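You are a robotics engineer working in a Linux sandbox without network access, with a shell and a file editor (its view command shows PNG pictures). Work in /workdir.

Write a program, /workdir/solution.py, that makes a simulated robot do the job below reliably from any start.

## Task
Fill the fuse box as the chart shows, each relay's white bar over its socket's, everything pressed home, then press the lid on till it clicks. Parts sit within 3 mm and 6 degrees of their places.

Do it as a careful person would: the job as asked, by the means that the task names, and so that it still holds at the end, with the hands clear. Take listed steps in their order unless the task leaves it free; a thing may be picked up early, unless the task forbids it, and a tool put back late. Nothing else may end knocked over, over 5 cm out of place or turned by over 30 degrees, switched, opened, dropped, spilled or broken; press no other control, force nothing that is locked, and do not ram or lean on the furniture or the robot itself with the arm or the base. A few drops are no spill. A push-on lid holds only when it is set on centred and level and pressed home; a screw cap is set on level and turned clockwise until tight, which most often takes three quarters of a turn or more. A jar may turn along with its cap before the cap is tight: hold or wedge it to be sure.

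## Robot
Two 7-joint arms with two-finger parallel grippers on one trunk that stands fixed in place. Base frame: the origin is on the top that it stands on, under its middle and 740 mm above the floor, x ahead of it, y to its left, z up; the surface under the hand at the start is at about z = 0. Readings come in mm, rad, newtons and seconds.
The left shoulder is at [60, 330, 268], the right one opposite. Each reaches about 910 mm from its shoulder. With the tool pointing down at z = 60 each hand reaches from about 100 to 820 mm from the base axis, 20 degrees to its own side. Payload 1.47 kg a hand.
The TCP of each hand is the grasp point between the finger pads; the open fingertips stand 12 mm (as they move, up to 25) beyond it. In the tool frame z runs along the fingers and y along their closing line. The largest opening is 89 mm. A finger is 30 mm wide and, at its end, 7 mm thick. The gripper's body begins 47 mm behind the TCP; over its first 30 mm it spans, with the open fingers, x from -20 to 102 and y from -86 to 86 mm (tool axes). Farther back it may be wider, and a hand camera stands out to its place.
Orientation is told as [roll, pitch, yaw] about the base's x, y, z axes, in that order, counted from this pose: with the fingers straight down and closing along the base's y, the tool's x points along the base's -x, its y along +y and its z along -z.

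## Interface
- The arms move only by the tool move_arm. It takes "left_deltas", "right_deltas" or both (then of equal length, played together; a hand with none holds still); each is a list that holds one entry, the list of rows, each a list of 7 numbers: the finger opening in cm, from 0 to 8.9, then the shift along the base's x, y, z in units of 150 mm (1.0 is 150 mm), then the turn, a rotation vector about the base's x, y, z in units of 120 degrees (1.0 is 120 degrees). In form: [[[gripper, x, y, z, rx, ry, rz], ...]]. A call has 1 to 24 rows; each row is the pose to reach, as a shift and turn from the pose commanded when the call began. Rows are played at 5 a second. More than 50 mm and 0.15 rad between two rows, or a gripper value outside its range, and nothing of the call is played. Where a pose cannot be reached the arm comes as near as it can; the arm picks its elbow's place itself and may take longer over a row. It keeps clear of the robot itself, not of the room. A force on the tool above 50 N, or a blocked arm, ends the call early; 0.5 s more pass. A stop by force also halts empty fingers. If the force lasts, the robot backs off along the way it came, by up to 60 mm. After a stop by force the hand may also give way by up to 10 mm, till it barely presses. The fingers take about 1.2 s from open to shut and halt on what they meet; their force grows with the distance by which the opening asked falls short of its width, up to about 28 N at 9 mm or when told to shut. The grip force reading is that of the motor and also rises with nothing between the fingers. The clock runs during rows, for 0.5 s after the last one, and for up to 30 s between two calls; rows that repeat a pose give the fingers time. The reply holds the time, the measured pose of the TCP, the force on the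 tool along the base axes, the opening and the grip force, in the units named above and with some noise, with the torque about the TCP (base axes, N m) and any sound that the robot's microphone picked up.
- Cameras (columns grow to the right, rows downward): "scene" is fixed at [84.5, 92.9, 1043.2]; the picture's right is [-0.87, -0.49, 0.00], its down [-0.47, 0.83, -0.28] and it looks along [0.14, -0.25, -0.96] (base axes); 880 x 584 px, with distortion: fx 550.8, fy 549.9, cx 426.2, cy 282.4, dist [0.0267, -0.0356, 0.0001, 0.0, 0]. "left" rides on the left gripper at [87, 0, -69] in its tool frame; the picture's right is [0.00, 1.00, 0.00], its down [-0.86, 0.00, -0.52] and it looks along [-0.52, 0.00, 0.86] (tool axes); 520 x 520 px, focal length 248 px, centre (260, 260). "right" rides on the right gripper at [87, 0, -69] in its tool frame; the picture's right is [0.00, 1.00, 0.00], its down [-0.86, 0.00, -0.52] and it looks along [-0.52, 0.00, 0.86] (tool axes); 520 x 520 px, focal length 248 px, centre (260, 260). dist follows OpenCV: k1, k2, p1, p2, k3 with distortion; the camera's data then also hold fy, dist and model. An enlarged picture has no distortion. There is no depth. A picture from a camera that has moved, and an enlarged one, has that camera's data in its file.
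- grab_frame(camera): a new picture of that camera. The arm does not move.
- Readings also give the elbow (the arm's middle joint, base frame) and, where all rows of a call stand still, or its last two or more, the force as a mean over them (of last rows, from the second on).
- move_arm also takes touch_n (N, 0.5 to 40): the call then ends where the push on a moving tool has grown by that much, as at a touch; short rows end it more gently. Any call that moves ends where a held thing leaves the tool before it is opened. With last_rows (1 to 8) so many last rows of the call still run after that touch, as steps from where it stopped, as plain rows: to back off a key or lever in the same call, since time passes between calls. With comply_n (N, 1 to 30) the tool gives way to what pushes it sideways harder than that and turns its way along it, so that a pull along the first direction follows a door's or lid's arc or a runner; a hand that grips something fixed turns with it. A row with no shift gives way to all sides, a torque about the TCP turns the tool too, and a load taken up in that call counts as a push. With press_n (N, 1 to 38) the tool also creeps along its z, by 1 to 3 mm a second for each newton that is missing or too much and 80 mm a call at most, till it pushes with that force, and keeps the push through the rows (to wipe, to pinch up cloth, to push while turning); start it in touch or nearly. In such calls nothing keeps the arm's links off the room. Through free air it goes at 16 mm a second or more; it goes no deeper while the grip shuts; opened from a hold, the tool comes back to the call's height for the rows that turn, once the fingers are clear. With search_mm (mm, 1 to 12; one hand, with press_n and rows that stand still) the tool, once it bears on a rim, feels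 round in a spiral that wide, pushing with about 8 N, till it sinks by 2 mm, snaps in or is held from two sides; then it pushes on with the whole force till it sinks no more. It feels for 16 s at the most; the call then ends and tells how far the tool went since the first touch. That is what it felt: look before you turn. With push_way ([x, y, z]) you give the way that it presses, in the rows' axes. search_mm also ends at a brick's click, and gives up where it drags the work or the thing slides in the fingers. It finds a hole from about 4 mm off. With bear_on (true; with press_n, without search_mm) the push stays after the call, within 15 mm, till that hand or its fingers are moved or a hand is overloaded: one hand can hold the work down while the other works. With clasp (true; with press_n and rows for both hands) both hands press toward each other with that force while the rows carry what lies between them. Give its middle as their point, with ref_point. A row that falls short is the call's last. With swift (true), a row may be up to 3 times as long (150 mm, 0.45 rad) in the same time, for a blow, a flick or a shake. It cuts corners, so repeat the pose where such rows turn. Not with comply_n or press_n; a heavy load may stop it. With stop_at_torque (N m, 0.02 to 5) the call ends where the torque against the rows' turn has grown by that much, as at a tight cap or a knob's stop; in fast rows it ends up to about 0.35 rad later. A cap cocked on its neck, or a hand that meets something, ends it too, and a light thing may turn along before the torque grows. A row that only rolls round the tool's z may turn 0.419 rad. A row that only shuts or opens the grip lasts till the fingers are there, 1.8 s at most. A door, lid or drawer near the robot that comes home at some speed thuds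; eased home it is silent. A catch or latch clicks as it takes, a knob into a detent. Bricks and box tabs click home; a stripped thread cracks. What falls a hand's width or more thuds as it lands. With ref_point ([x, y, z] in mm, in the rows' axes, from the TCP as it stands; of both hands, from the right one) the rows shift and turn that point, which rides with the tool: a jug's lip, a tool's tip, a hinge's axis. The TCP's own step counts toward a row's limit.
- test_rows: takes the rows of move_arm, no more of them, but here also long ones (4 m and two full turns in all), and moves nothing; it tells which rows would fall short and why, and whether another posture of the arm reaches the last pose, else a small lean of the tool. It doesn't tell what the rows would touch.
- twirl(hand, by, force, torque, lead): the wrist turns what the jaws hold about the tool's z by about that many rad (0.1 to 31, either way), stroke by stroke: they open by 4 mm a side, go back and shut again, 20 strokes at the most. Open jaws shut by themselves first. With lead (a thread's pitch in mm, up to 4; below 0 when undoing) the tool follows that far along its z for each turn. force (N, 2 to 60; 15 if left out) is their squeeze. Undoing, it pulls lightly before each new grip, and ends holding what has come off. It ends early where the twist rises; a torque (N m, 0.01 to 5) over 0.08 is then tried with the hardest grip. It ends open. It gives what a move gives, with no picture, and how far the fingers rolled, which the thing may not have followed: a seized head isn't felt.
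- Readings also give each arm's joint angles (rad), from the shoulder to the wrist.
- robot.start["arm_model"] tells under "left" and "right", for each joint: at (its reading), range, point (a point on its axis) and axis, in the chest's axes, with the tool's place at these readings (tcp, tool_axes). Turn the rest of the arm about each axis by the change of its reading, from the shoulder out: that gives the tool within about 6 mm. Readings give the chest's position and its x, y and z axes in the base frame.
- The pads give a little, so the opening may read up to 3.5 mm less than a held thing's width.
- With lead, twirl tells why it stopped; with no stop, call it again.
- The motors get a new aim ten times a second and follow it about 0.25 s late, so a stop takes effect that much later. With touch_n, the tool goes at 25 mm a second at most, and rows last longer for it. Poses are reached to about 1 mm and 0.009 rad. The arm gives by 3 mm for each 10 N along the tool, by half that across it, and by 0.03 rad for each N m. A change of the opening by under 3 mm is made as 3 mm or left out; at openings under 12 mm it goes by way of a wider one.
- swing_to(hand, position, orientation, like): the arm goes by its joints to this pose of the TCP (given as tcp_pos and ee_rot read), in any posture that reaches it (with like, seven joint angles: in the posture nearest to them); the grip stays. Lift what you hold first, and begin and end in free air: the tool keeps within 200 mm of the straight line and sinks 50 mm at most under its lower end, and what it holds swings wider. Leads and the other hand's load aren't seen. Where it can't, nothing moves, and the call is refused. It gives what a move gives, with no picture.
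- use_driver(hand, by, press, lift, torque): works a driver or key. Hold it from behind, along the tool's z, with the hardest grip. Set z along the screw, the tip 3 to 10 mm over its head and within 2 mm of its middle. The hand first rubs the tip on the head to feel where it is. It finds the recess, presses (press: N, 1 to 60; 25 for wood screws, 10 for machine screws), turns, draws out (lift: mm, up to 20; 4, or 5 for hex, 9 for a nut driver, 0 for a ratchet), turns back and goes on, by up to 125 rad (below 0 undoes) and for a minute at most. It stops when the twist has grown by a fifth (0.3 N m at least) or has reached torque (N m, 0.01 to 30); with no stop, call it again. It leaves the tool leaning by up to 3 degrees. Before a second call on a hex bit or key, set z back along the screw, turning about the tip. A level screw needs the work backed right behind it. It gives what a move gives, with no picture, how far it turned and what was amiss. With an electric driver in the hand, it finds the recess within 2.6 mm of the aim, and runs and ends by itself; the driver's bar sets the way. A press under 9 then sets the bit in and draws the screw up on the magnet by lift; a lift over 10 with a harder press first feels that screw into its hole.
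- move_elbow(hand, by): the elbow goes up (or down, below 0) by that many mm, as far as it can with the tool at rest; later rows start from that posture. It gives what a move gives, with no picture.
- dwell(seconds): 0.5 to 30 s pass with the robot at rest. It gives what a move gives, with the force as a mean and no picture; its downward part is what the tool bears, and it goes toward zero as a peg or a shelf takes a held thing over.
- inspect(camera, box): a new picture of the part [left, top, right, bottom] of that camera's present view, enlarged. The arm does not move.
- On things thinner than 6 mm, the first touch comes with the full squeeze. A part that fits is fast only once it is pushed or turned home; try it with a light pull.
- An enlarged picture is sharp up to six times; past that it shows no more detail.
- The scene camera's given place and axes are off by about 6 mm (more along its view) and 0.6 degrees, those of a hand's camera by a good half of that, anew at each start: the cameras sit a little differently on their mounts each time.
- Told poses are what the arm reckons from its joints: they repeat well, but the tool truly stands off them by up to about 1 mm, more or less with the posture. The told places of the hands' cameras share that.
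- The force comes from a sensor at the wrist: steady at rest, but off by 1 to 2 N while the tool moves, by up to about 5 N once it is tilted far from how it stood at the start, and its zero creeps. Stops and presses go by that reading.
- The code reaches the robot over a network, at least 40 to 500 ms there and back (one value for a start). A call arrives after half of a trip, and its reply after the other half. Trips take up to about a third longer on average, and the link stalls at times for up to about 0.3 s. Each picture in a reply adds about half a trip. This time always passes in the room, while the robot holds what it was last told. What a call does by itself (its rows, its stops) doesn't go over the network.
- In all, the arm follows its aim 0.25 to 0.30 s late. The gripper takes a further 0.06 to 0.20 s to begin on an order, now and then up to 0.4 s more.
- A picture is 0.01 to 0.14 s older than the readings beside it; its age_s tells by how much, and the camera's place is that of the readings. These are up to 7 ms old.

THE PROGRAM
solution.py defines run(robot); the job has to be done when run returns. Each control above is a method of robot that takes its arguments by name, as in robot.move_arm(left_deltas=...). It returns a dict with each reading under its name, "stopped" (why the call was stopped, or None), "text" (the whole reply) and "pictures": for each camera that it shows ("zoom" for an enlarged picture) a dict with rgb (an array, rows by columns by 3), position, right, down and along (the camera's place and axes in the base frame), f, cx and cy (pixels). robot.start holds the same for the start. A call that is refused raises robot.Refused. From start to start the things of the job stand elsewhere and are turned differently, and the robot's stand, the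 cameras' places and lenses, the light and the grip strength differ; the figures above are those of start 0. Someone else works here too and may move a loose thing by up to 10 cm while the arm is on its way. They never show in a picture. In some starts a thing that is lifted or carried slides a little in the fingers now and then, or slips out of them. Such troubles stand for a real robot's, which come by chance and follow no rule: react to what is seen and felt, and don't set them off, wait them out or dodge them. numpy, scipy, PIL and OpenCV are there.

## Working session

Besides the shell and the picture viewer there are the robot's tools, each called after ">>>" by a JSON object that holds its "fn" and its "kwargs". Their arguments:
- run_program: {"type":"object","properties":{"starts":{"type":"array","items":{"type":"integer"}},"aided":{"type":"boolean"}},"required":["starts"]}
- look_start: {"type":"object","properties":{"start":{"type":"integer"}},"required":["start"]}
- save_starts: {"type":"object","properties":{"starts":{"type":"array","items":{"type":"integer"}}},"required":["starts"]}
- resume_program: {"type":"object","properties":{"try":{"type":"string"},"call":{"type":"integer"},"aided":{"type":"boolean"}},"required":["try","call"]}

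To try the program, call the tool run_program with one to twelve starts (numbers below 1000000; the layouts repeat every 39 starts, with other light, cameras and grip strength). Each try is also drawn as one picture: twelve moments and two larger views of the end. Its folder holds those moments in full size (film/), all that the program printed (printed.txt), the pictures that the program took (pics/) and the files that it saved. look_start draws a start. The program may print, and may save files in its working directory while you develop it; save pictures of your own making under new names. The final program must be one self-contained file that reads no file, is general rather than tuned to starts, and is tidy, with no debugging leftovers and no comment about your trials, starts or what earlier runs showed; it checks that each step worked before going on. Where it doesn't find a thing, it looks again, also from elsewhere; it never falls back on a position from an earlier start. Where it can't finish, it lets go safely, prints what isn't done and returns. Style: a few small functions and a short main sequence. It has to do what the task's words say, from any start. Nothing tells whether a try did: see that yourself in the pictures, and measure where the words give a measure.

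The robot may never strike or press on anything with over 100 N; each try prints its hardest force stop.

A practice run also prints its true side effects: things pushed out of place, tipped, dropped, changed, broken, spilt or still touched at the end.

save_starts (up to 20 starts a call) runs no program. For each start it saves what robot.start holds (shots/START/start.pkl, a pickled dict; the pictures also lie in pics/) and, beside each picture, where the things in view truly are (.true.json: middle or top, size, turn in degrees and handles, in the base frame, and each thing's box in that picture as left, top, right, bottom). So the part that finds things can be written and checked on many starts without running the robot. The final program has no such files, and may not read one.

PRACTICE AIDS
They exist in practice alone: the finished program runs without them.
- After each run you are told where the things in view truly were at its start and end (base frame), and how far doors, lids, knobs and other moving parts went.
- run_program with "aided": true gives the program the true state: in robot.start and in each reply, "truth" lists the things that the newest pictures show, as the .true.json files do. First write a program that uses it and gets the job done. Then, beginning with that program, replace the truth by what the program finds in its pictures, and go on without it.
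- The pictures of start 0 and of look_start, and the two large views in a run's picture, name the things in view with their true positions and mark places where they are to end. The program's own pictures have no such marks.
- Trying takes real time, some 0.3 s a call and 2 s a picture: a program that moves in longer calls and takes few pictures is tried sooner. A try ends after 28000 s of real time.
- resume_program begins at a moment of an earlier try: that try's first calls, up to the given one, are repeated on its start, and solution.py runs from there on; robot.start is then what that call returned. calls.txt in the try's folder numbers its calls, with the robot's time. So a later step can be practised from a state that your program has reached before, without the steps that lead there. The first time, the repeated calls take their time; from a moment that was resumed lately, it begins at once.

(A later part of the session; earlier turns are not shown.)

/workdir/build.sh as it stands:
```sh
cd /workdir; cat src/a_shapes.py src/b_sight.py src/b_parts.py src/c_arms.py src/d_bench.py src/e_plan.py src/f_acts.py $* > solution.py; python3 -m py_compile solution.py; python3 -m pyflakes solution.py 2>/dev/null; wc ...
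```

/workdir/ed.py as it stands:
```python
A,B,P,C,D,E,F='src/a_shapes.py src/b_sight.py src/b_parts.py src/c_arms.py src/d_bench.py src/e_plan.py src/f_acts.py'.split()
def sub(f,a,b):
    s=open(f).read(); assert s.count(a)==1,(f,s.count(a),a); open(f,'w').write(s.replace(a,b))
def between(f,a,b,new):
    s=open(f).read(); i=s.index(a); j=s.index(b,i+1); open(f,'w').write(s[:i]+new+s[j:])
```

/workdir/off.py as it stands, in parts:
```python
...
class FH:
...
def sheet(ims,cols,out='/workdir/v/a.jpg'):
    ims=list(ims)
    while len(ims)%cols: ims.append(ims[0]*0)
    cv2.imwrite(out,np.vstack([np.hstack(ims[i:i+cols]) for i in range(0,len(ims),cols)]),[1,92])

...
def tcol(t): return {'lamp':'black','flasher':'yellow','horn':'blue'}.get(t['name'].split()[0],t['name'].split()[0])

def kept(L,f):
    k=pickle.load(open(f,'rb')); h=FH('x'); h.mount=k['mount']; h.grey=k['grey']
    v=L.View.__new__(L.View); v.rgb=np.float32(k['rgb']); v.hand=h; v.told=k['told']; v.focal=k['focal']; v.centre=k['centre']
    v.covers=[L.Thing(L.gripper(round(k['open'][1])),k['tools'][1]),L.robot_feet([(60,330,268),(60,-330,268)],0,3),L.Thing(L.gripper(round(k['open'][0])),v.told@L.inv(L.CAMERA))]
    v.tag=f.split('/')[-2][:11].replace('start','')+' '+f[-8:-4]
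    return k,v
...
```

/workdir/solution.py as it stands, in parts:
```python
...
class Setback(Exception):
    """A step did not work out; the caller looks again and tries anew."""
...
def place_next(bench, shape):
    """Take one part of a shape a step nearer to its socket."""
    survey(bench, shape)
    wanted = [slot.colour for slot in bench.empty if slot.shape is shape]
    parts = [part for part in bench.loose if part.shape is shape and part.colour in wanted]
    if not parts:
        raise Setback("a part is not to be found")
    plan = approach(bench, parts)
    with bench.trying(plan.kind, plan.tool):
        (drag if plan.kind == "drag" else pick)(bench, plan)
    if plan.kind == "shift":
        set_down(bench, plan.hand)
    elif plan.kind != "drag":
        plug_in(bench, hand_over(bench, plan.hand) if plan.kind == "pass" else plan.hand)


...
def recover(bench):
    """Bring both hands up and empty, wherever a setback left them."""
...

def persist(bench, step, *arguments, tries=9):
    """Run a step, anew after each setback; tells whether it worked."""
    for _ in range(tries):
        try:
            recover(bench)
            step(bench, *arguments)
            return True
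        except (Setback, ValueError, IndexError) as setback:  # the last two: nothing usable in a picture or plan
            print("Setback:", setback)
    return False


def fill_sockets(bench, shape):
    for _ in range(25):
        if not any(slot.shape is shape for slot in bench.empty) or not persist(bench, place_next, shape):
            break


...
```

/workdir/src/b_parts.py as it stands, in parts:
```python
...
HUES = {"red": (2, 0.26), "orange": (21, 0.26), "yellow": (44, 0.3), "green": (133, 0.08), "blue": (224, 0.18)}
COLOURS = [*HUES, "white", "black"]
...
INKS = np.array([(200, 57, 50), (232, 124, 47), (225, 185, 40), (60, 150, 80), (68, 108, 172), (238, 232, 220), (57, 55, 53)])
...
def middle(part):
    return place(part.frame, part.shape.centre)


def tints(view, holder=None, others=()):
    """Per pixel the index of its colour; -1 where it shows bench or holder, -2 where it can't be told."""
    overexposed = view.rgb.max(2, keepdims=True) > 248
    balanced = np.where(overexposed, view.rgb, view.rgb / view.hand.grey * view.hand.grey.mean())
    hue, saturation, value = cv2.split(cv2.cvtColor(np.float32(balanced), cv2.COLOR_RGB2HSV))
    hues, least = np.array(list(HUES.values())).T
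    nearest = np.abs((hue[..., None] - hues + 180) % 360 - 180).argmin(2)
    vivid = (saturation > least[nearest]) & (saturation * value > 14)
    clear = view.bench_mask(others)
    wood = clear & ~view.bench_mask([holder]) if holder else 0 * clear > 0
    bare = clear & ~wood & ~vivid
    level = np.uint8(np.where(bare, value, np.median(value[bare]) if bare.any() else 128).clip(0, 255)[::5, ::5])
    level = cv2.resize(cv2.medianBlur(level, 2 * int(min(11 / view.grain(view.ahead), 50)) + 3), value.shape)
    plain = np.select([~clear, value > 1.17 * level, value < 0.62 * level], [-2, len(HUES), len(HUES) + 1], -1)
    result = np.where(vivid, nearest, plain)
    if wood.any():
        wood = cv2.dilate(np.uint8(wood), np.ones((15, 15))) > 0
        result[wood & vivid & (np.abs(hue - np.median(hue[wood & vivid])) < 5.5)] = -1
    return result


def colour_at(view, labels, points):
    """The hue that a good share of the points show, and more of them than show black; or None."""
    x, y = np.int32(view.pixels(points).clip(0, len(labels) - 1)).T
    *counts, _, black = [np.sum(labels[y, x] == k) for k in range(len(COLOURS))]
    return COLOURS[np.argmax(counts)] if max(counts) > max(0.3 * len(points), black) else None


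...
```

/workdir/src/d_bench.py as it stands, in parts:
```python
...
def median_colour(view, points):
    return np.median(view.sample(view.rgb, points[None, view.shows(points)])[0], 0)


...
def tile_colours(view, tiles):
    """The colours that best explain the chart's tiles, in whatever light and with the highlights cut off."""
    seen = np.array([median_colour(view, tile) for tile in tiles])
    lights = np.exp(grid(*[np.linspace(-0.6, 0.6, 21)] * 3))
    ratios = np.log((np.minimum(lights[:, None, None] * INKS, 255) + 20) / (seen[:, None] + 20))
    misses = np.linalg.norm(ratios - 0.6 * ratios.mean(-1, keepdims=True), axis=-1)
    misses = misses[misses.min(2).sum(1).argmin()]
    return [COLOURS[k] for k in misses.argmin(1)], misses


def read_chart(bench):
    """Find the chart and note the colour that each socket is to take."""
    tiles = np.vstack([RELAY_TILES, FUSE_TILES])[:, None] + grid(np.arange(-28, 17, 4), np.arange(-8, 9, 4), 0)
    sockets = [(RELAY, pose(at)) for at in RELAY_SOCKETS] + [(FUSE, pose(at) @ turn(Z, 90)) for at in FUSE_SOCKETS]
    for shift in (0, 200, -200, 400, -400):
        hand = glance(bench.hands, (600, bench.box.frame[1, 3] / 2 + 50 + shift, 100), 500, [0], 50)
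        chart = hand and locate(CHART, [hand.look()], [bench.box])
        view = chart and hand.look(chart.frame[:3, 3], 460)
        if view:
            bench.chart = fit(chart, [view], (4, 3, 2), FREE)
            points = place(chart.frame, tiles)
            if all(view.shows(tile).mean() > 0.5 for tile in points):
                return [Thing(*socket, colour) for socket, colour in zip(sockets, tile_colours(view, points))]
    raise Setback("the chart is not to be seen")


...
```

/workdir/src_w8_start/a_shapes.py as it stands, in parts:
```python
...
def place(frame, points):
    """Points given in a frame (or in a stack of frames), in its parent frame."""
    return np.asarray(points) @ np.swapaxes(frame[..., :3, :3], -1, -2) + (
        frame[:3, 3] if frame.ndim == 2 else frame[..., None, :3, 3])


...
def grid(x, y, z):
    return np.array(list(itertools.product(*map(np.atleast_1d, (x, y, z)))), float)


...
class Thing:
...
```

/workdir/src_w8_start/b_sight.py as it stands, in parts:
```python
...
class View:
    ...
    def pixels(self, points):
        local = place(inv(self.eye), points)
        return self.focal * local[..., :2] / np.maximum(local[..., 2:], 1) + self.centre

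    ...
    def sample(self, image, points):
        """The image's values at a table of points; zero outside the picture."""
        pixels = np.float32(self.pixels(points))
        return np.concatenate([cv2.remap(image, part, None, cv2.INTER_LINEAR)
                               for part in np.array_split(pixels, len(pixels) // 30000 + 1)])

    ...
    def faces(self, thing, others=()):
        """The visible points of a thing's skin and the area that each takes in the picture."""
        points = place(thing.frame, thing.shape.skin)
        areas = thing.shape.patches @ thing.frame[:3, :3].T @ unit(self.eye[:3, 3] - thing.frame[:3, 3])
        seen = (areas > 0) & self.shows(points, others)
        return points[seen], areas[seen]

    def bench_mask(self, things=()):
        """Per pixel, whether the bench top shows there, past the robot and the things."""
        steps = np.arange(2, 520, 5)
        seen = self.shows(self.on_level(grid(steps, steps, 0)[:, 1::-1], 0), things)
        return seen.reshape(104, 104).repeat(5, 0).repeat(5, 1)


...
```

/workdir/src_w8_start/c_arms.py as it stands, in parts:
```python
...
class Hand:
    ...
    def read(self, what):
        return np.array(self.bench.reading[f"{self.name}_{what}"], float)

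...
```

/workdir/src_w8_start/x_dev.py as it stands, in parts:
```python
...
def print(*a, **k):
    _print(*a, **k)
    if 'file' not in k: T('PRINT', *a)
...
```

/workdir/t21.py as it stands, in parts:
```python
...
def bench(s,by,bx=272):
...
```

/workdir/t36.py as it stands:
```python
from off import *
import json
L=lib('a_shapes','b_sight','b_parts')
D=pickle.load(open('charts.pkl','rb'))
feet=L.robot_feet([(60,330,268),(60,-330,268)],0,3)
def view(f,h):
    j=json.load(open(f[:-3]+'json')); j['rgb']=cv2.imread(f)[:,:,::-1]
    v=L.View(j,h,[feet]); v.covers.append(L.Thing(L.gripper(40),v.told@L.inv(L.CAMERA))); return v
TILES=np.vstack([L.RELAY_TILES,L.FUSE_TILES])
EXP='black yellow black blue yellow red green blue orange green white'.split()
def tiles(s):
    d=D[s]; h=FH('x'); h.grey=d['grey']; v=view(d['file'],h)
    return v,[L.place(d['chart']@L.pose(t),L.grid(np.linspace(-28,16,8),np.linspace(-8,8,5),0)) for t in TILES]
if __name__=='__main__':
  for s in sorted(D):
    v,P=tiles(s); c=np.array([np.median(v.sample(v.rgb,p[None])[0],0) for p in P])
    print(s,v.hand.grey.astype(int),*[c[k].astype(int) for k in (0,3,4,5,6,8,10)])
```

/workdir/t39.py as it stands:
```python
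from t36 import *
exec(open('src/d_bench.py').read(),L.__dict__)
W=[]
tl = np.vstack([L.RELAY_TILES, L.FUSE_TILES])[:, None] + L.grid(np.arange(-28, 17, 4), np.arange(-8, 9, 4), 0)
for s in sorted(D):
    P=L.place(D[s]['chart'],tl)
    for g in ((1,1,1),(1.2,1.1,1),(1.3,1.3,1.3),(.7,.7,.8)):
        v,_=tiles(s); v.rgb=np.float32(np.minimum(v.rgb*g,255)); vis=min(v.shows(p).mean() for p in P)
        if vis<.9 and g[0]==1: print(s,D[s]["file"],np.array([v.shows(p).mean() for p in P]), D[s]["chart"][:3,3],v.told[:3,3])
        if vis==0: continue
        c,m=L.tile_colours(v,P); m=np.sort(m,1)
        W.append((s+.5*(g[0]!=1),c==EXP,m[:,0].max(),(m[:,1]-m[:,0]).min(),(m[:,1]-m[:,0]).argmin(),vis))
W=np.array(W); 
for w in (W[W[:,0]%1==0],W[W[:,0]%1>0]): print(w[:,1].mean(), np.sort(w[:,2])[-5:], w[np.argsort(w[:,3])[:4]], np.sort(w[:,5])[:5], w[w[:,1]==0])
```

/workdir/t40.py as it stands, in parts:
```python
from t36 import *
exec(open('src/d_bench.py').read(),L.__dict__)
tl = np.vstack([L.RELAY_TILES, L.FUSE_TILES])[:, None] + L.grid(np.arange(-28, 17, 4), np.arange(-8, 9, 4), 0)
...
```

View /workdir/v/a.jpg

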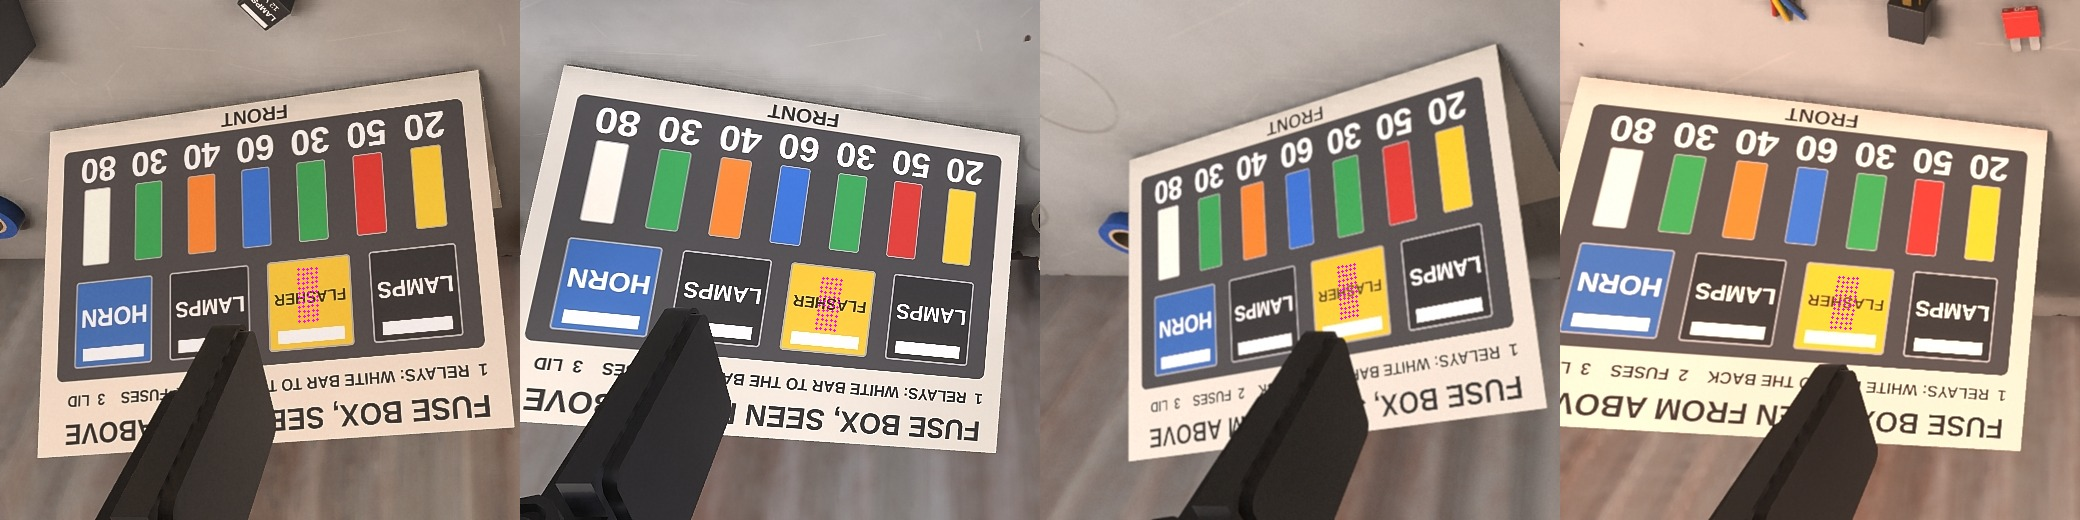

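```bash
cd /workdir; python3 - <<'E'
from ed import *
sub(D,'''    ratios = np.log((np.minimum(lights[:, None, None] * INKS, 255) + 20) / (seen[:, None] + 20))
    misses = np.linalg.norm(ratios - 0.6 * ratios.mean(-1, keepdims=True), axis=-1)
''','''    misses = np.linalg.norm(np.minimum(lights[:, None, None] * INKS, 255) - seen[:, None], axis=-1)
''')
sub(D,'(600, bench.box.frame[1, 3] / 2 + 50 + shift, 100), 500, [0], 50)','(640, bench.box.frame[1, 3] / 2 + 50 + shift, 155), 500, [0], 58)')
E
python3 t39.py | tail -9
```

```text
123 runs/035_start123/pics/019_zoom.png [1.   0.25 1.   1.   1.   1.   1.   1.   1.   1.   1.  ] [ 620.27 -225.91  135.28] [217.  -69.4 421.9]
1.0 [26.32 27.77 28.52 29.2  34.63] [[ 4.    1.   34.63 14.19  4.    0.93]
 [31.    1.   22.15 33.54  1.    0.45]
 [72.    1.   15.45 36.06  4.    1.  ]
 [46.    1.   21.07 36.23  4.    1.  ]] [0.03 0.05 0.13 0.18 0.25] []
1.0 [31.82 32.95 34.89 35.07 43.  ] [[ 4.5   1.   43.    1.51  4.    0.93]
 [ 4.5   1.   34.89  5.01  4.    0.93]
 [ 4.5   1.   23.65 10.71  4.    0.93]
 [31.5   1.   19.83 23.96  1.    0.45]] [0.03 0.03 0.03 0.05 0.05] []
```

```bash
cd /workdir; cat > t41.py <<'E'
from t36 import *
exec(open('src/d_bench.py').read(),L.__dict__)
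tl = np.vstack([L.RELAY_TILES, L.FUSE_TILES])[:, None] + L.grid(np.arange(-28, 17, 4), np.arange(-8, 9, 4), 0)
S=[]
for s in sorted(D):
    P=L.place(D[s]['chart'],tl); v,_=tiles(s); S.append(np.array([np.median(v.sample(v.rgb,p[None])[0],0) for p in P]))
lights=np.exp(L.grid(*[np.linspace(-0.6, 0.6, 21)] * 3)); idx=[L.COLOURS.index(c) for c in EXP]
for name,f in (('lin',lambda x:x),('sqrt',np.sqrt),('log100',lambda x:np.log(x+100))):
  for k in (0,.4,.6):
    out=[]
    for g in ((1,1,1),(1.2,1.1,1),(1.3,1.3,1.3),(.7,.7,.8)):
        r=[]
        for seen in S:
            d=f(np.minimum(lights[:,None,None]*L.INKS,255))-f(np.minimum(seen*g,255))[:,None]; m=np.linalg.norm(d-k*d.mean(-1,keepdims=True),axis=-1); m=m[m.min(2).sum(1).argmin()]
            good=m[range(11),idx].copy(); m[range(11),idx]=1e9; r.append((good/m.min(1)).max())
        out.append(np.sort(r)[-2:])
    print(name,k,*out)
E
python3 t41.py
```

```text
lin 0 [0.37 0.71] [0.3  0.87] [0.4  0.97] [0.39 0.69]
lin 0.4 [0.31 0.5 ] [0.31 0.36] [0.43 0.83] [0.41 0.68]
lin 0.6 [0.34 0.4 ] [0.32 0.33] [0.44 0.78] [0.38 0.39]
sqrt 0 [0.55 0.64] [0.48 0.74] [0.65 0.79] [0.59 0.86]
sqrt 0.4 [0.5  0.62] [0.53 0.53] [0.62 0.72] [0.58 0.64]
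sqrt 0.6 [0.55 0.61] [0.56 0.61] [0.62 0.75] [0.53 0.63]
log100 0 [0.54 0.63] [0.49 0.73] [0.68 0.76] [0.54 0.88]
log100 0.4 [0.5  0.61] [0.53 0.54] [0.62 0.76] [0.59 0.6 ]
log100 0.6 [0.53 0.61] [0.57 0.6 ] [0.65 0.81] [0.55 0.59]
```

```bash
cd /workdir; python3 - <<'E'
from ed import *
sub(D,'''    misses = np.linalg.norm(np.minimum(lights[:, None, None] * INKS, 255) - seen[:, None], axis=-1)
    misses = misses[misses.min(2).sum(1).argmin()]
    return [COLOURS[k] for k in misses.argmin(1)], misses
''','''    errors = np.minimum(lights[:, None, None] * INKS, 255) - seen[:, None]
    misses = np.linalg.norm(errors - 0.6 * errors.mean(-1, keepdims=True), axis=-1)  # shade counts less than hue
    return [COLOURS[k] for k in misses[misses.min(2).sum(1).argmin()].argmin(1)]
''')
E
cat > t38.py <<'E'
from t36 import *
import collections
exec(open('src/d_bench.py').read(),L.__dict__)
S=collections.defaultdict(list); bad=[]
for R in sorted(glob.glob('runs/03[0125]_*')+glob.glob('runs/029_*')+glob.glob('runs/044_*')):
  P=[p for p in sorted(glob.glob(R+'/pics/*.png')) if '/000_' not in p]; G=[]
  for side in ('left','right'):
    v=view([p for p in P if side in p][0],FH(side)); G.append((np.median(v.rgb[v.bench_mask()],0),L.median_colour(v,L.grid(np.arange(100,500,10),np.arange(-330,331,10),0))))
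  for f in sorted(glob.glob(R+'/k*.pkl')):
    try: k,v=kept(L,f)
    except Exception: continue
    if 'held' not in k: continue
    sh=L.FUSE if k['fuse'] else L.RELAY
    part=L.Thing(sh,k['tools'][0 if k['own'] else 1]@k['held'])
    t=min(k['truth'],key=lambda t:np.linalg.norm(t['centre']-L.middle(part)))
    if np.linalg.norm(t['centre']-L.middle(part))>12: continue
    pts=v.faces(part)[0]
    if not len(pts): continue
    v.hand.grey=g=G[int(k['tools'][0][1,3]<k['tools'][1][1,3])][1] if k['own'] else min(G,key=lambda g:np.linalg.norm(g[0]-k['grey']))[1]
    lab=L.tints(v); x,y=np.int32(v.pixels(pts).clip(0,519)).T
    share=[np.mean(lab[y,x]==q) for q in range(7)]
    hsv=cv2.cvtColor(np.float32(np.where(v.rgb.max(2,keepdims=True)>248,v.rgb,v.rgb/g*g.mean())),cv2.COLOR_RGB2HSV)[y,x]
    viv=(lab[y,x]>=0)&(lab[y,x]<5); c=L.colour_at(v,lab,pts)
    if c and c!=tcol(t) or not c and tcol(t) in L.HUES: bad.append((f,tcol(t),c,np.round(share,2)))
    S[tcol(t),k['fuse']].append([*share,np.median((hsv[viv,0]+30)%360-30) if viv.sum()>2 else np.nan,np.median(hsv[:,1]),np.mean(v.rgb[y,x].max(1)>248)])
print(L.COLOURS)
for key,a in sorted(S.items()):
    a=np.array(a); print(key,len(a)); print('  min',np.nanmin(a,0)); print('  med',np.nanmedian(a,0)); print('  max',np.nanmax(a,0))
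for b in bad: print(*b)
E
time python3 t38.py
```

```text
['red', 'orange', 'yellow', 'green', 'blue', 'white', 'black']
('black', False) 108
  min [ 0.    0.    0.    0.    0.    0.    0.   41.02  0.03  0.  ]
  med [  0.     0.     0.     0.     0.     0.08   0.27 193.68   0.07   0.  ]
  max [  0.     0.02   0.07   0.03   0.11   0.22   0.89 201.92   0.16   0.08]
('blue', False) 50
  min [  0.     0.     0.     0.     0.77   0.     0.   218.46   0.51   0.  ]
  med [  0.     0.     0.     0.     0.9    0.01   0.   219.98   0.61   0.  ]
  max [  0.     0.     0.     0.     1.     0.14   0.06 222.78   0.67   0.  ]
('blue', True) 96
  min [  0.     0.     0.     0.     0.57   0.     0.   219.71   0.46   0.  ]
  med [  0.     0.     0.     0.     0.85   0.1    0.   222.     0.63   0.  ]
  max [  0.04   0.02   0.     0.04   1.     0.21   0.06 225.2    0.76   0.15]
('green', True) 200
  min [  0.     0.     0.     0.54   0.     0.     0.   120.34   0.24   0.  ]
  med [  0.     0.     0.     0.83   0.     0.1    0.   139.02   0.49   0.  ]
  max [  0.     0.04   0.02   0.98   0.09   0.31   0.1  152.59   0.63   0.14]
('orange', True) 108
  min [ 0.    0.58  0.    0.    0.    0.    0.   18.16  0.48  0.  ]
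  med [ 0.    0.83  0.    0.    0.    0.1   0.   21.25  0.7   0.  ]
  max [ 0.1   0.95  0.02  0.06  0.04  0.28  0.04 25.62  0.82  0.4 ]
('red', True) 94
  min [ 0.56  0.    0.    0.    0.    0.02  0.   -1.18  0.43  0.  ]
  med [0.81 0.   0.   0.   0.   0.14 0.   1.31 0.62 0.  ]
  max [0.94 0.08 0.04 0.02 0.04 0.27 0.05 3.77 0.74 0.29]
('white', True) 96
  min [0.   0.   0.   0.   0.   0.   0.    nan 0.01 0.  ]
  med [0.   0.   0.   0.   0.   0.4  0.06  nan 0.04 0.  ]
  max [0.   0.04 0.02 0.   0.05 0.88 0.3   nan 0.18 0.5 ]
('yellow', False) 51
  min [ 0.    0.    0.69  0.    0.    0.    0.   40.76  0.63  0.  ]
  med [ 0.    0.    0.9   0.    0.    0.04  0.   44.1   0.72  0.  ]
  max [ 0.    0.03  1.    0.    0.    0.19  0.04 47.1   0.79  0.02]
('yellow', True) 96
  min [ 0.    0.    0.59  0.    0.    0.    0.   40.45  0.5   0.  ]
  med [ 0.    0.    0.83  0.    0.    0.05  0.02 45.76  0.72  0.  ]
  max [ 0.    0.08  0.96  0.08  0.04  0.24  0.19 49.92  0.81  0.4 ]/workdir/t38.py:28: RuntimeWarning: All-NaN slice encountered
  a=np.array(a); print(key,len(a)); print('  min',np.nanmin(a,0)); print('  med',np.nanmedian(a,0)); print('  max',np.nanmax(a,0))

real	3m12.587s
user	2m49.383s
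sys	0m8.752s
```

```bash
cd /workdir; python3 - <<'E'
from ed import *
sub(P,'''    plain = np.select([~clear, value > 1.17 * level, value < 0.62 * level], [-2, len(HUES), len(HUES) + 1], -1)
''','''    light, dark = value > np.minimum(1.17 * level, 128 + level / 2), value < 0.62 * level
    plain = np.select([~clear, light, dark], [-2, len(HUES), len(HUES) + 1], -1)
''')
E
cat > t42.py <<'E'
from t36 import *
exec(open('src/d_bench.py').read(),L.__dict__)
pal=np.uint8([(0,0,255),(0,128,255),(0,255,255),(0,200,0),(255,0,0),(255,255,255),(0,0,0),(90,40,90),(128,128,128)])
ims=[];ls=[]
for s in (17,6,144):
    R=D[s]['file'].rsplit('/',1)[0]; P=[p for p in sorted(glob.glob(R+'/*.png')) if '/000_' not in p]
    v=view([p for p in P if 'left' in p][0],FH('l')); v.hand.grey=L.median_colour(v,L.grid(np.arange(100,500,10),np.arange(-330,331,10),0))
    ims.append(np.uint8(v.rgb[...,::-1])); ls.append(pal[L.tints(v)])
sheet(ims+ls,3)
E
python3 t42.py
```

```text
(no output)
```

View /workdir/v/a.jpg

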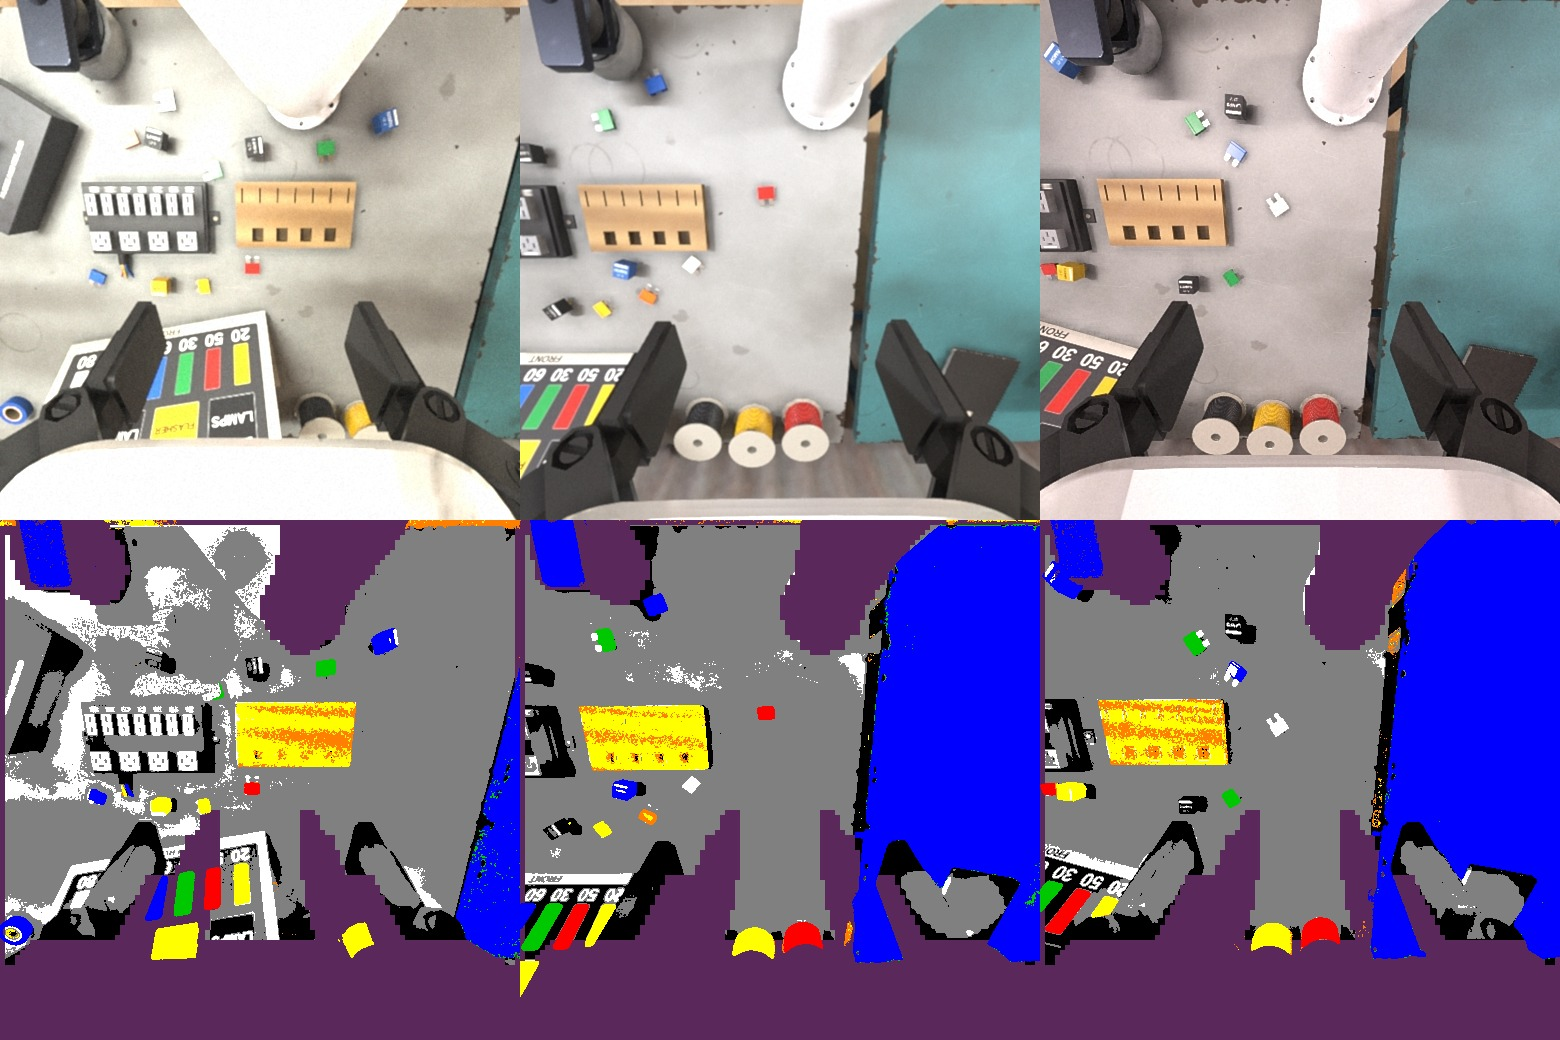

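```bash
cd /workdir; grep -n "class Setback" -B2 -A10 src/*.py; python3 - <<'E'
from ed import *
sub(P,'np.minimum(1.17 * level, 128 + level / 2)','np.minimum(1.17 * level, 250)')
E
```

```text
src/a_shapes.py-19-
src/a_shapes.py-20-
src/a_shapes.py:21:class Setback(Exception):
src/a_shapes.py-22-    """A step did not work out; the caller looks again and tries anew."""
src/a_shapes.py-23-
src/a_shapes.py-24-
src/a_shapes.py-25-class NoWay(Setback):
src/a_shapes.py-26-    """An arm finds no way to where it is to go; it has not been stopped."""
src/a_shapes.py-27-
src/a_shapes.py-28-
src/a_shapes.py-29-# ------------------------------------------------------------------ poses
src/a_shapes.py-30-
src/a_shapes.py-31-def pose(at=(0, 0, 0), axes=np.eye(3)):
```

```bash
cd /workdir; cat src/c_arms.py | sed -n 1,270p
```

```text
# ------------------------------------------------------------------- arms

# Balls (centre in the tool frame, radius) that cover the wrist and the gripper.
TOOL_BALLS = np.array([(0, 0, -275, 42), (0, 0, -230, 40), (0, 0, -185, 40), (0, 10, -135, 42), (0, -10, -135, 42),
                       (0, 26, -78, 33), (0, -26, -78, 33), (-42, 0, -100, 24), (95, 0, -82, 23), (55, 0, -107, 16),
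                       (0, 45, -45, 18), (0, -45, -45, 18), (0, 20, -12, 17), (0, -20, -12, 17)], float)
RADII = np.r_[48, 45, 45, 45, 48, 48, 45, 40, 45, 44, 42, 42, 40, 35, 35, 40, TOOL_BALLS[:, 3]]
MARGINS = np.r_[np.full(19, 12), np.full(7, -14), np.full(4, -60)]
UPPER_ARM, FOREARM = slice(0, 5), slice(13, None)
REST = np.array([1.57, -0.3, -2.2, 1.5, -0.25, 1.45, -2.0])


class Arm:
    """Kinematics of one arm; every method takes a stack of postures."""

    def __init__(self, model, chest):
        self.zero, self.limits = np.array(model["at"]), np.array(model["range"]).T
        self.pivots, self.axes = place(chest, model["point"]), unit(np.array(model["axis"]) @ chest[:3, :3].T)
        self.zero_tool = chest @ pose(model["tcp"], Rotation.from_matrix(np.array(model["tool_axes"]).T).as_matrix())
        self.side = np.sign(self.axes[0, 2])

    def chain(self, angles):
        """The tool's pose, and a point on and the way of each joint's axis."""
        frames, pivots, axes = np.tile(np.eye(4), (len(angles), 1, 1)), [], []
        for pivot, axis, angle in zip(self.pivots, self.axes, (angles - self.zero).T[..., None, None]):
            pivots.append(frames[:, :3, :3] @ pivot + frames[:, :3, 3])
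            axes.append(frames[:, :3, :3] @ axis)
            cross = np.cross(np.eye(3), axis)
            frames[:, :3, :3] = frames[:, :3, :3] @ (np.eye(3) + np.sin(angle) * cross + (1 - np.cos(angle)) * cross @ cross)
            frames[:, :3, 3] = pivots[-1] - frames[:, :3, :3] @ pivot
        return frames @ self.zero_tool, np.stack(pivots, 1), np.stack(axes, 1)

    def solve(self, tools, angles, rounds=30):
        """Postures for the tool poses, found from the given ones, and which fit."""
        for _ in range(rounds):
            now, pivots, axes = self.chain(angles)
            miss = offset(now, tools) / [300, 300, 300, 1, 1, 1]
            gain = np.concatenate([np.cross(axes, now[:, None, :3, 3] - pivots) / 300, axes], 2)
            step = (gain @ np.linalg.solve(gain.transpose(0, 2, 1) @ gain + 0.003 * np.eye(6), miss[..., None]))[..., 0]
            step /= np.maximum(1, np.abs(step).max(1, keepdims=True) / 0.5)
            angles = np.clip(angles + step, self.limits[0] + 0.06, self.limits[1] - 0.06)
        return angles, np.linalg.norm(miss, axis=1) < 0.004

    def balls(self, angles):
        tools, pivots, axes = self.chain(angles)
        shoulder, elbow, wrist = pivots[:, 1], pivots[:, 3], pivots[:, 4]
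        upper, fore = unit(pivots[:, 2] - shoulder), axes[:, 4] * self.side
        at_shoulder, at_elbow, at_wrist = (self.side * axes[:, k] for k in (1, 3, 5))
        bend = wrist - 215 * fore
        links = [shoulder, *(shoulder + 80 * at_shoulder + d * upper for d in (0, 70, 140)), shoulder + 170 * upper,
                 shoulder + 240 * upper, elbow, elbow + 40 * at_elbow, elbow - 75 * at_elbow,
                 (elbow + bend) / 2 - 75 * at_elbow, bend - 70 * at_elbow, bend, wrist - 140 * fore,
                 wrist - 70 * fore - 35 * at_wrist, wrist - 60 * at_wrist, wrist]
        return np.concatenate([np.stack(links, 1), place(tools, TOOL_BALLS[:, :3])], 1)

    def rooms(self, angles, things, other, margins=0):
        """A row of room to spare for each of: the arm itself, the other arm's balls, the bench and the things."""
        balls = self.balls(angles)
        gaps = np.array([balls[..., 2]] + [thing.distance(balls) for thing in things]) - RADII - margins
        own = ball_gap(balls[:, FOREARM], RADII[FOREARM], balls[:, UPPER_ARM], RADII[UPPER_ARM])
        return np.vstack([own - 5, ball_gap(balls, RADII, other, RADII) - 25, gaps[..., 6:].min(2)])

    def seeds(self, tools):
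        """For each tool pose, elbow-up postures with the wrist either way to solve from."""
        way = tools[:, :3, 3] - 200 * tools[:, :3, 2] - self.pivots[0]
        heading = np.arctan2(way[:, 1], way[:, 0]) * self.side
        table = np.array([(lean, -0.4, -lean, 2.2, roll, bend, twist) for lean in (-0.9, 0, 0.9)
                          for roll, bend in ((0, 1.3), (2.4, -0.8), (-2.4, -0.8)) for twist in (-1.6, 1.6)])
        return table + heading[:, None, None] * np.eye(7)[0]


def ball_gap(balls, radii, others, other_radii):
    return (np.linalg.norm(balls[:, :, None] - others[:, None], axis=3) - radii[:, None] - other_radii).min((1, 2))


class Hand:
    """One arm with its gripper and camera, moving among the things of a bench."""

    def __init__(self, bench, name):
        start = bench.reading
        self.bench, self.name = bench, name
        self.arm = Arm(start["arm_model"][name], pose(start["chest position"], np.array(start["chest axes"]).T))
        self.side, self.mount, self.grey = np.sign(self.arm.pivots[0, 1]), np.eye(4), None
        self.asked, self.held, self.other = 40, None, None
        self.rest_tool = self.arm.chain(REST[None])[0][0]

    def read(self, what):
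        return np.array(self.bench.reading[f"{self.name}_{what}"], float)

    @property
    def tool(self):
        return pose(self.read("tcp_pos"), Rotation.from_euler("xyz", self.read("ee_rot")).as_matrix()) @ DOWN

    @property
    def opening(self):
        return self.bench.reading[f"{self.name}_opening"]

    @property
    def angles(self):
        return self.read("joint angles")

    def postures(self, paths, now=None):
        """For each path of tool poses, the cost of the best posture to begin it
        with (infinite if there is none), and that posture."""
        paths, now = np.asarray(paths), self.angles if now is None else now
        seeds = np.concatenate([self.arm.seeds(paths[:, 0]), np.tile(now, (len(paths), 1, 1))], 1)
        count, things = seeds.shape[1], self.bench.large_things()
        aside = self.other.arm.balls(REST[None])
        angles, cost = seeds.reshape(-1, 7), 0
        for k in range(paths.shape[1]):
            angles, good = self.arm.solve(np.repeat(paths[:, k], count, 0), angles, 8 if k else 30)
            first = angles if k == 0 else first
            slack = np.minimum(angles - self.arm.limits[0], self.arm.limits[1] - angles)
            room = np.full(len(angles), -99.0)
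            if good.any():
                room[good] = self.arm.rooms(angles[good], things, aside, MARGINS).min(0)
            here = 12 * np.maximum(0.35 - slack, 0).sum(1) + np.maximum(25 - room, 0) / 6 + np.where(room > 0, 0, np.inf)
            cost = np.maximum(cost, here + np.maximum(380 - self.arm.chain(angles)[1][:, 3, 2], 0) / 30)
        cost = cost + np.abs(first - now) @ [0.4, 0.4, 0.3, 0.3, 0.4, 0.3, 0.15] + 1.5 * (first[:, 5] < 0) + 4 * (np.abs(first[:, 2]) > 1.4)
        best = cost.reshape(-1, count).argmin(1) + count * np.arange(len(paths))
        return cost[best], first[best]

    def way_room(self, postures, other, ends=2, berth=0):
        """Above zero if the way through the postures is clear, and by a berth of the chart,
        or hardly tighter than at its ends (or at its start)."""
        way = np.vstack([np.linspace(a, b, 24) for a, b in zip(postures, postures[1:])])
        things, balls = self.bench.large_things(), self.other.arm.balls(other[None])
        rooms, heights = self.arm.rooms(way, things, balls), self.arm.chain(way)[0][:, 2, 3]
        at_ends = rooms[:, [0, -1][:ends]].min(1)
        wanted = np.maximum(min(23, at_ends.min()), [-99, -99] + [16] * len(things) + [max(berth, 16)])
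        spare = rooms.min(1) - np.minimum(wanted, at_ends) + 3
        return min(spare.min(), heights.min() - min(200, *heights[[0, -1]]) + 25)

    def route(self, goal, other):
        """Postures to pass on a clear way to the goal."""
        ends = np.array([self.angles, goal])
        ways = [[]]
        for height in (230, 360, 480):
            tools = self.arm.chain(ends)[0]
            tools[:, 2, 3] = np.maximum(tools[:, 2, 3], height)
            high, across = self.arm.solve(tools, ends)[0], self.arm.solve(tools[1:], ends[:1])[0]
            ways += [[high[0]], [high[1]], list(high), [across[0], high[1]]]
        for berth, way in itertools.product((60, 35, 0), ways + [[REST], [high[0], REST, high[1]]]):
            if self.way_room([ends[0], *way, goal], other, 2, berth) > 0:
                return way
        raise NoWay

    def swing(self, angles, tool=None, splits=4):
        """Go to a posture with all joints turning evenly. swing_to takes a way of its own where that one
        is far from straight, so such a swing is split in two; so is one that is refused."""
        way = self.arm.chain(np.linspace(self.angles, angles, 13))[0]
        tool, points = way[-1] if tool is None else tool, place(way, [0 * Z, -200 * Z])
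        stray = np.linalg.norm(points - np.linspace(points[0], points[-1], 13), axis=2).max()
        sag = way[[0, -1], 2, 3].min() - way[:, 2, 3].min()
        try:
            if splits and (stray > 110 or sag > 25):
                raise NoWay
            self.bench.call("swing_to", hand=self.name, position=tool[:3, 3].tolist(), like=angles.tolist(),
                            orientation=Rotation.from_matrix((tool @ DOWN)[:3, :3]).as_euler("xyz").tolist())
        except NoWay:
            if not splits:
                raise
            halfway = (self.angles + angles) / 2
            halfway[5] = np.copysign(max(abs(halfway[5]), 0.13), halfway[5])  # not with the wrist straight
            self.swing(halfway, None, splits - 1)
            self.swing(angles, tool, splits - 1)
        if not self.is_at(tool, 6):
            raise Setback(f"the {self.name} hand did not get to {tool[:3, 3].round()}")

    def travel(self, tool, goal):
        """Swing along a clear route. If there is none, edge into the open for another try and return False."""
        try:
            for angles in self.route(goal, self.other.angles):
                self.swing(angles)
            self.swing(goal, tool)
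        except NoWay:
            self.edge_away()
            return False
        return True

    def edge_away(self):
        """Glide a short way toward the open, to where the arm has more room."""
        tools = np.array([pose(60 * way) @ self.tool for way in unit(grid([-1, 0, 1], [-1, 0, 1], [0.2, 1]))])
        postures, good = self.arm.solve(tools, np.tile(self.angles, (len(tools), 1)))
        rooms = self.arm.rooms(postures, self.bench.large_things(), self.other.arm.balls(self.other.angles[None])).min(0)
        costs = np.linalg.norm(offset(tools, eased(self.tool, 200))[:, :3], axis=1) / 4 - np.minimum(rooms, 45)
        for k in np.argsort(costs):
            if good[k] and self.way_room([self.angles, postures[k]], self.other.angles, 1) > 0:
                return self.glide((tools[k], 30))

    def go(self, *path, alone=False):
        """Bring the tool to the path's first pose, in a posture from which the rest can follow.
        The other arm makes way first, unless this one is to go alone."""
        for ease in (0, 70, 140):
            entry = eased(path[0], ease)
            cost, goal = self.postures([[entry, *path]])
            if np.isinf(cost[0]):
                continue
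            if not alone:
                self.other.retire()
            if self.travel(entry, goal[0]):
                return self.glide((path[0], 35)) if ease else None
        raise NoWay(f"the {self.name} arm finds no way to {path[-1][:3, 3].round()}")

    def retire(self):
        if np.abs(self.angles - REST).max() > 0.2 and not any(self.travel(self.rest_tool, REST) for _ in range(4)):
            raise NoWay(f"the {self.name} arm can't make way")

    def is_at(self, tool, within):
        miss = offset(self.tool, tool)
        return np.linalg.norm(miss[:3]) < within and np.linalg.norm(miss[3:]) < 0.06

    def rows(self, *legs):
        """Shifts and turns from here through the legs, each a tool pose and the longest step toward it."""
        rows, last = [], self.tool
        for tool, pace in legs:
            step = offset(last, tool)
            count = int(max(np.linalg.norm(step[:3]) / pace, np.linalg.norm(step[3:]) / 0.12)) + 1
            rows += list(moved(last, np.outer(np.arange(1, count + 1) / count, step)))
            last = tool
        return moved(np.eye(4), offset(self.tool, np.array(rows)))

    def deltas(self, steps):
        return {f"{self.name}_deltas": [[[self.asked / 10, *(step[:3] / 150).tolist(), *np.degrees(step[3:] / 120).tolist()]
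                                         for step in steps]]}

    def can_glide(self, *tools):
        steps = offset(self.tool, np.array(tools))
        return "fall short" not in self.bench.ask("test_rows", **self.deltas(steps))["text"]

    def glide(self, *legs, **stops):
        """Move along straight lines, in as many calls as the rows need."""
        rows, start = self.rows(*legs), np.eye(4)
        for first in range(0, len(rows), 24):
            self.bench.call("move_arm", **self.deltas(offset(start, rows[first:first + 24])), **stops)
            start = rows[min(first + 24, len(rows)) - 1]
            if self.bench.reading["stopped"]:
                break

    def press(self, force, **options):
        """Push down, or pull up with a force below zero.
        Unless told otherwise the tool gives way sideways, so that the push is straight."""
        self.bench.call("move_arm", **self.deltas(np.zeros((8, 6))), press_n=abs(force),
                        push_way=[0, 0, -1 if force > 0 else 1], **options or {"comply_n": 1.5})

    def grip(self, opening):
        self.asked = float(np.clip(opening, 0, 89))
        self.bench.call("move_arm", **self.deltas(np.zeros((1, 6))))
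        return self.opening

    def pinch(self, width):
        """Shut step by step till the fingers hold something lightly."""
        for opening in np.arange(width - 4, 18, -3.5):
            if self.grip(opening) > opening + 2.5:
                break
        return self.opening

    def take(self, thing, level):
        """Note a thing as held, and a tool pose in which it can be put down."""
        self.held, self.level = Thing(thing.shape, inv(self.tool) @ thing.frame, thing.colour), level

    @property
    def load(self):
        return Thing(self.held.shape, self.tool @ self.held.frame, self.held.colour)

    def let_go(self, opening):
        self.held = None
        self.grip(opening)
```

```bash
cd /workdir; python3 - <<'E'
from ed import *
sub(A,'''class NoWay(Setback):''','''class NotFound(Setback):
    """A search of the whole bench was in vain."""


class NoWay(Setback):''')
sub(F,'raise Setback("a part is not to be found")','raise NotFound("a part is not to be found")')
between(F,'def persist(','def fill_sockets','''def persist(bench, step, *arguments):
    """Run a step, anew after each setback; tells whether it worked."""
    tries = 9
    while tries > 0:
        try:
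            recover(bench)
            step(bench, *arguments)
            return True
        except (Setback, ValueError, IndexError) as setback:  # the last two: nothing usable in a picture or plan
            print("Setback:", setback)
            tries -= 3 if isinstance(setback, NotFound) else 1
    return False


''')
E
sh build.sh src/x_dev.py; python3 -c "import ast;ast.parse(open('solution.py').read())"
```

```text
1801 solution.py
```

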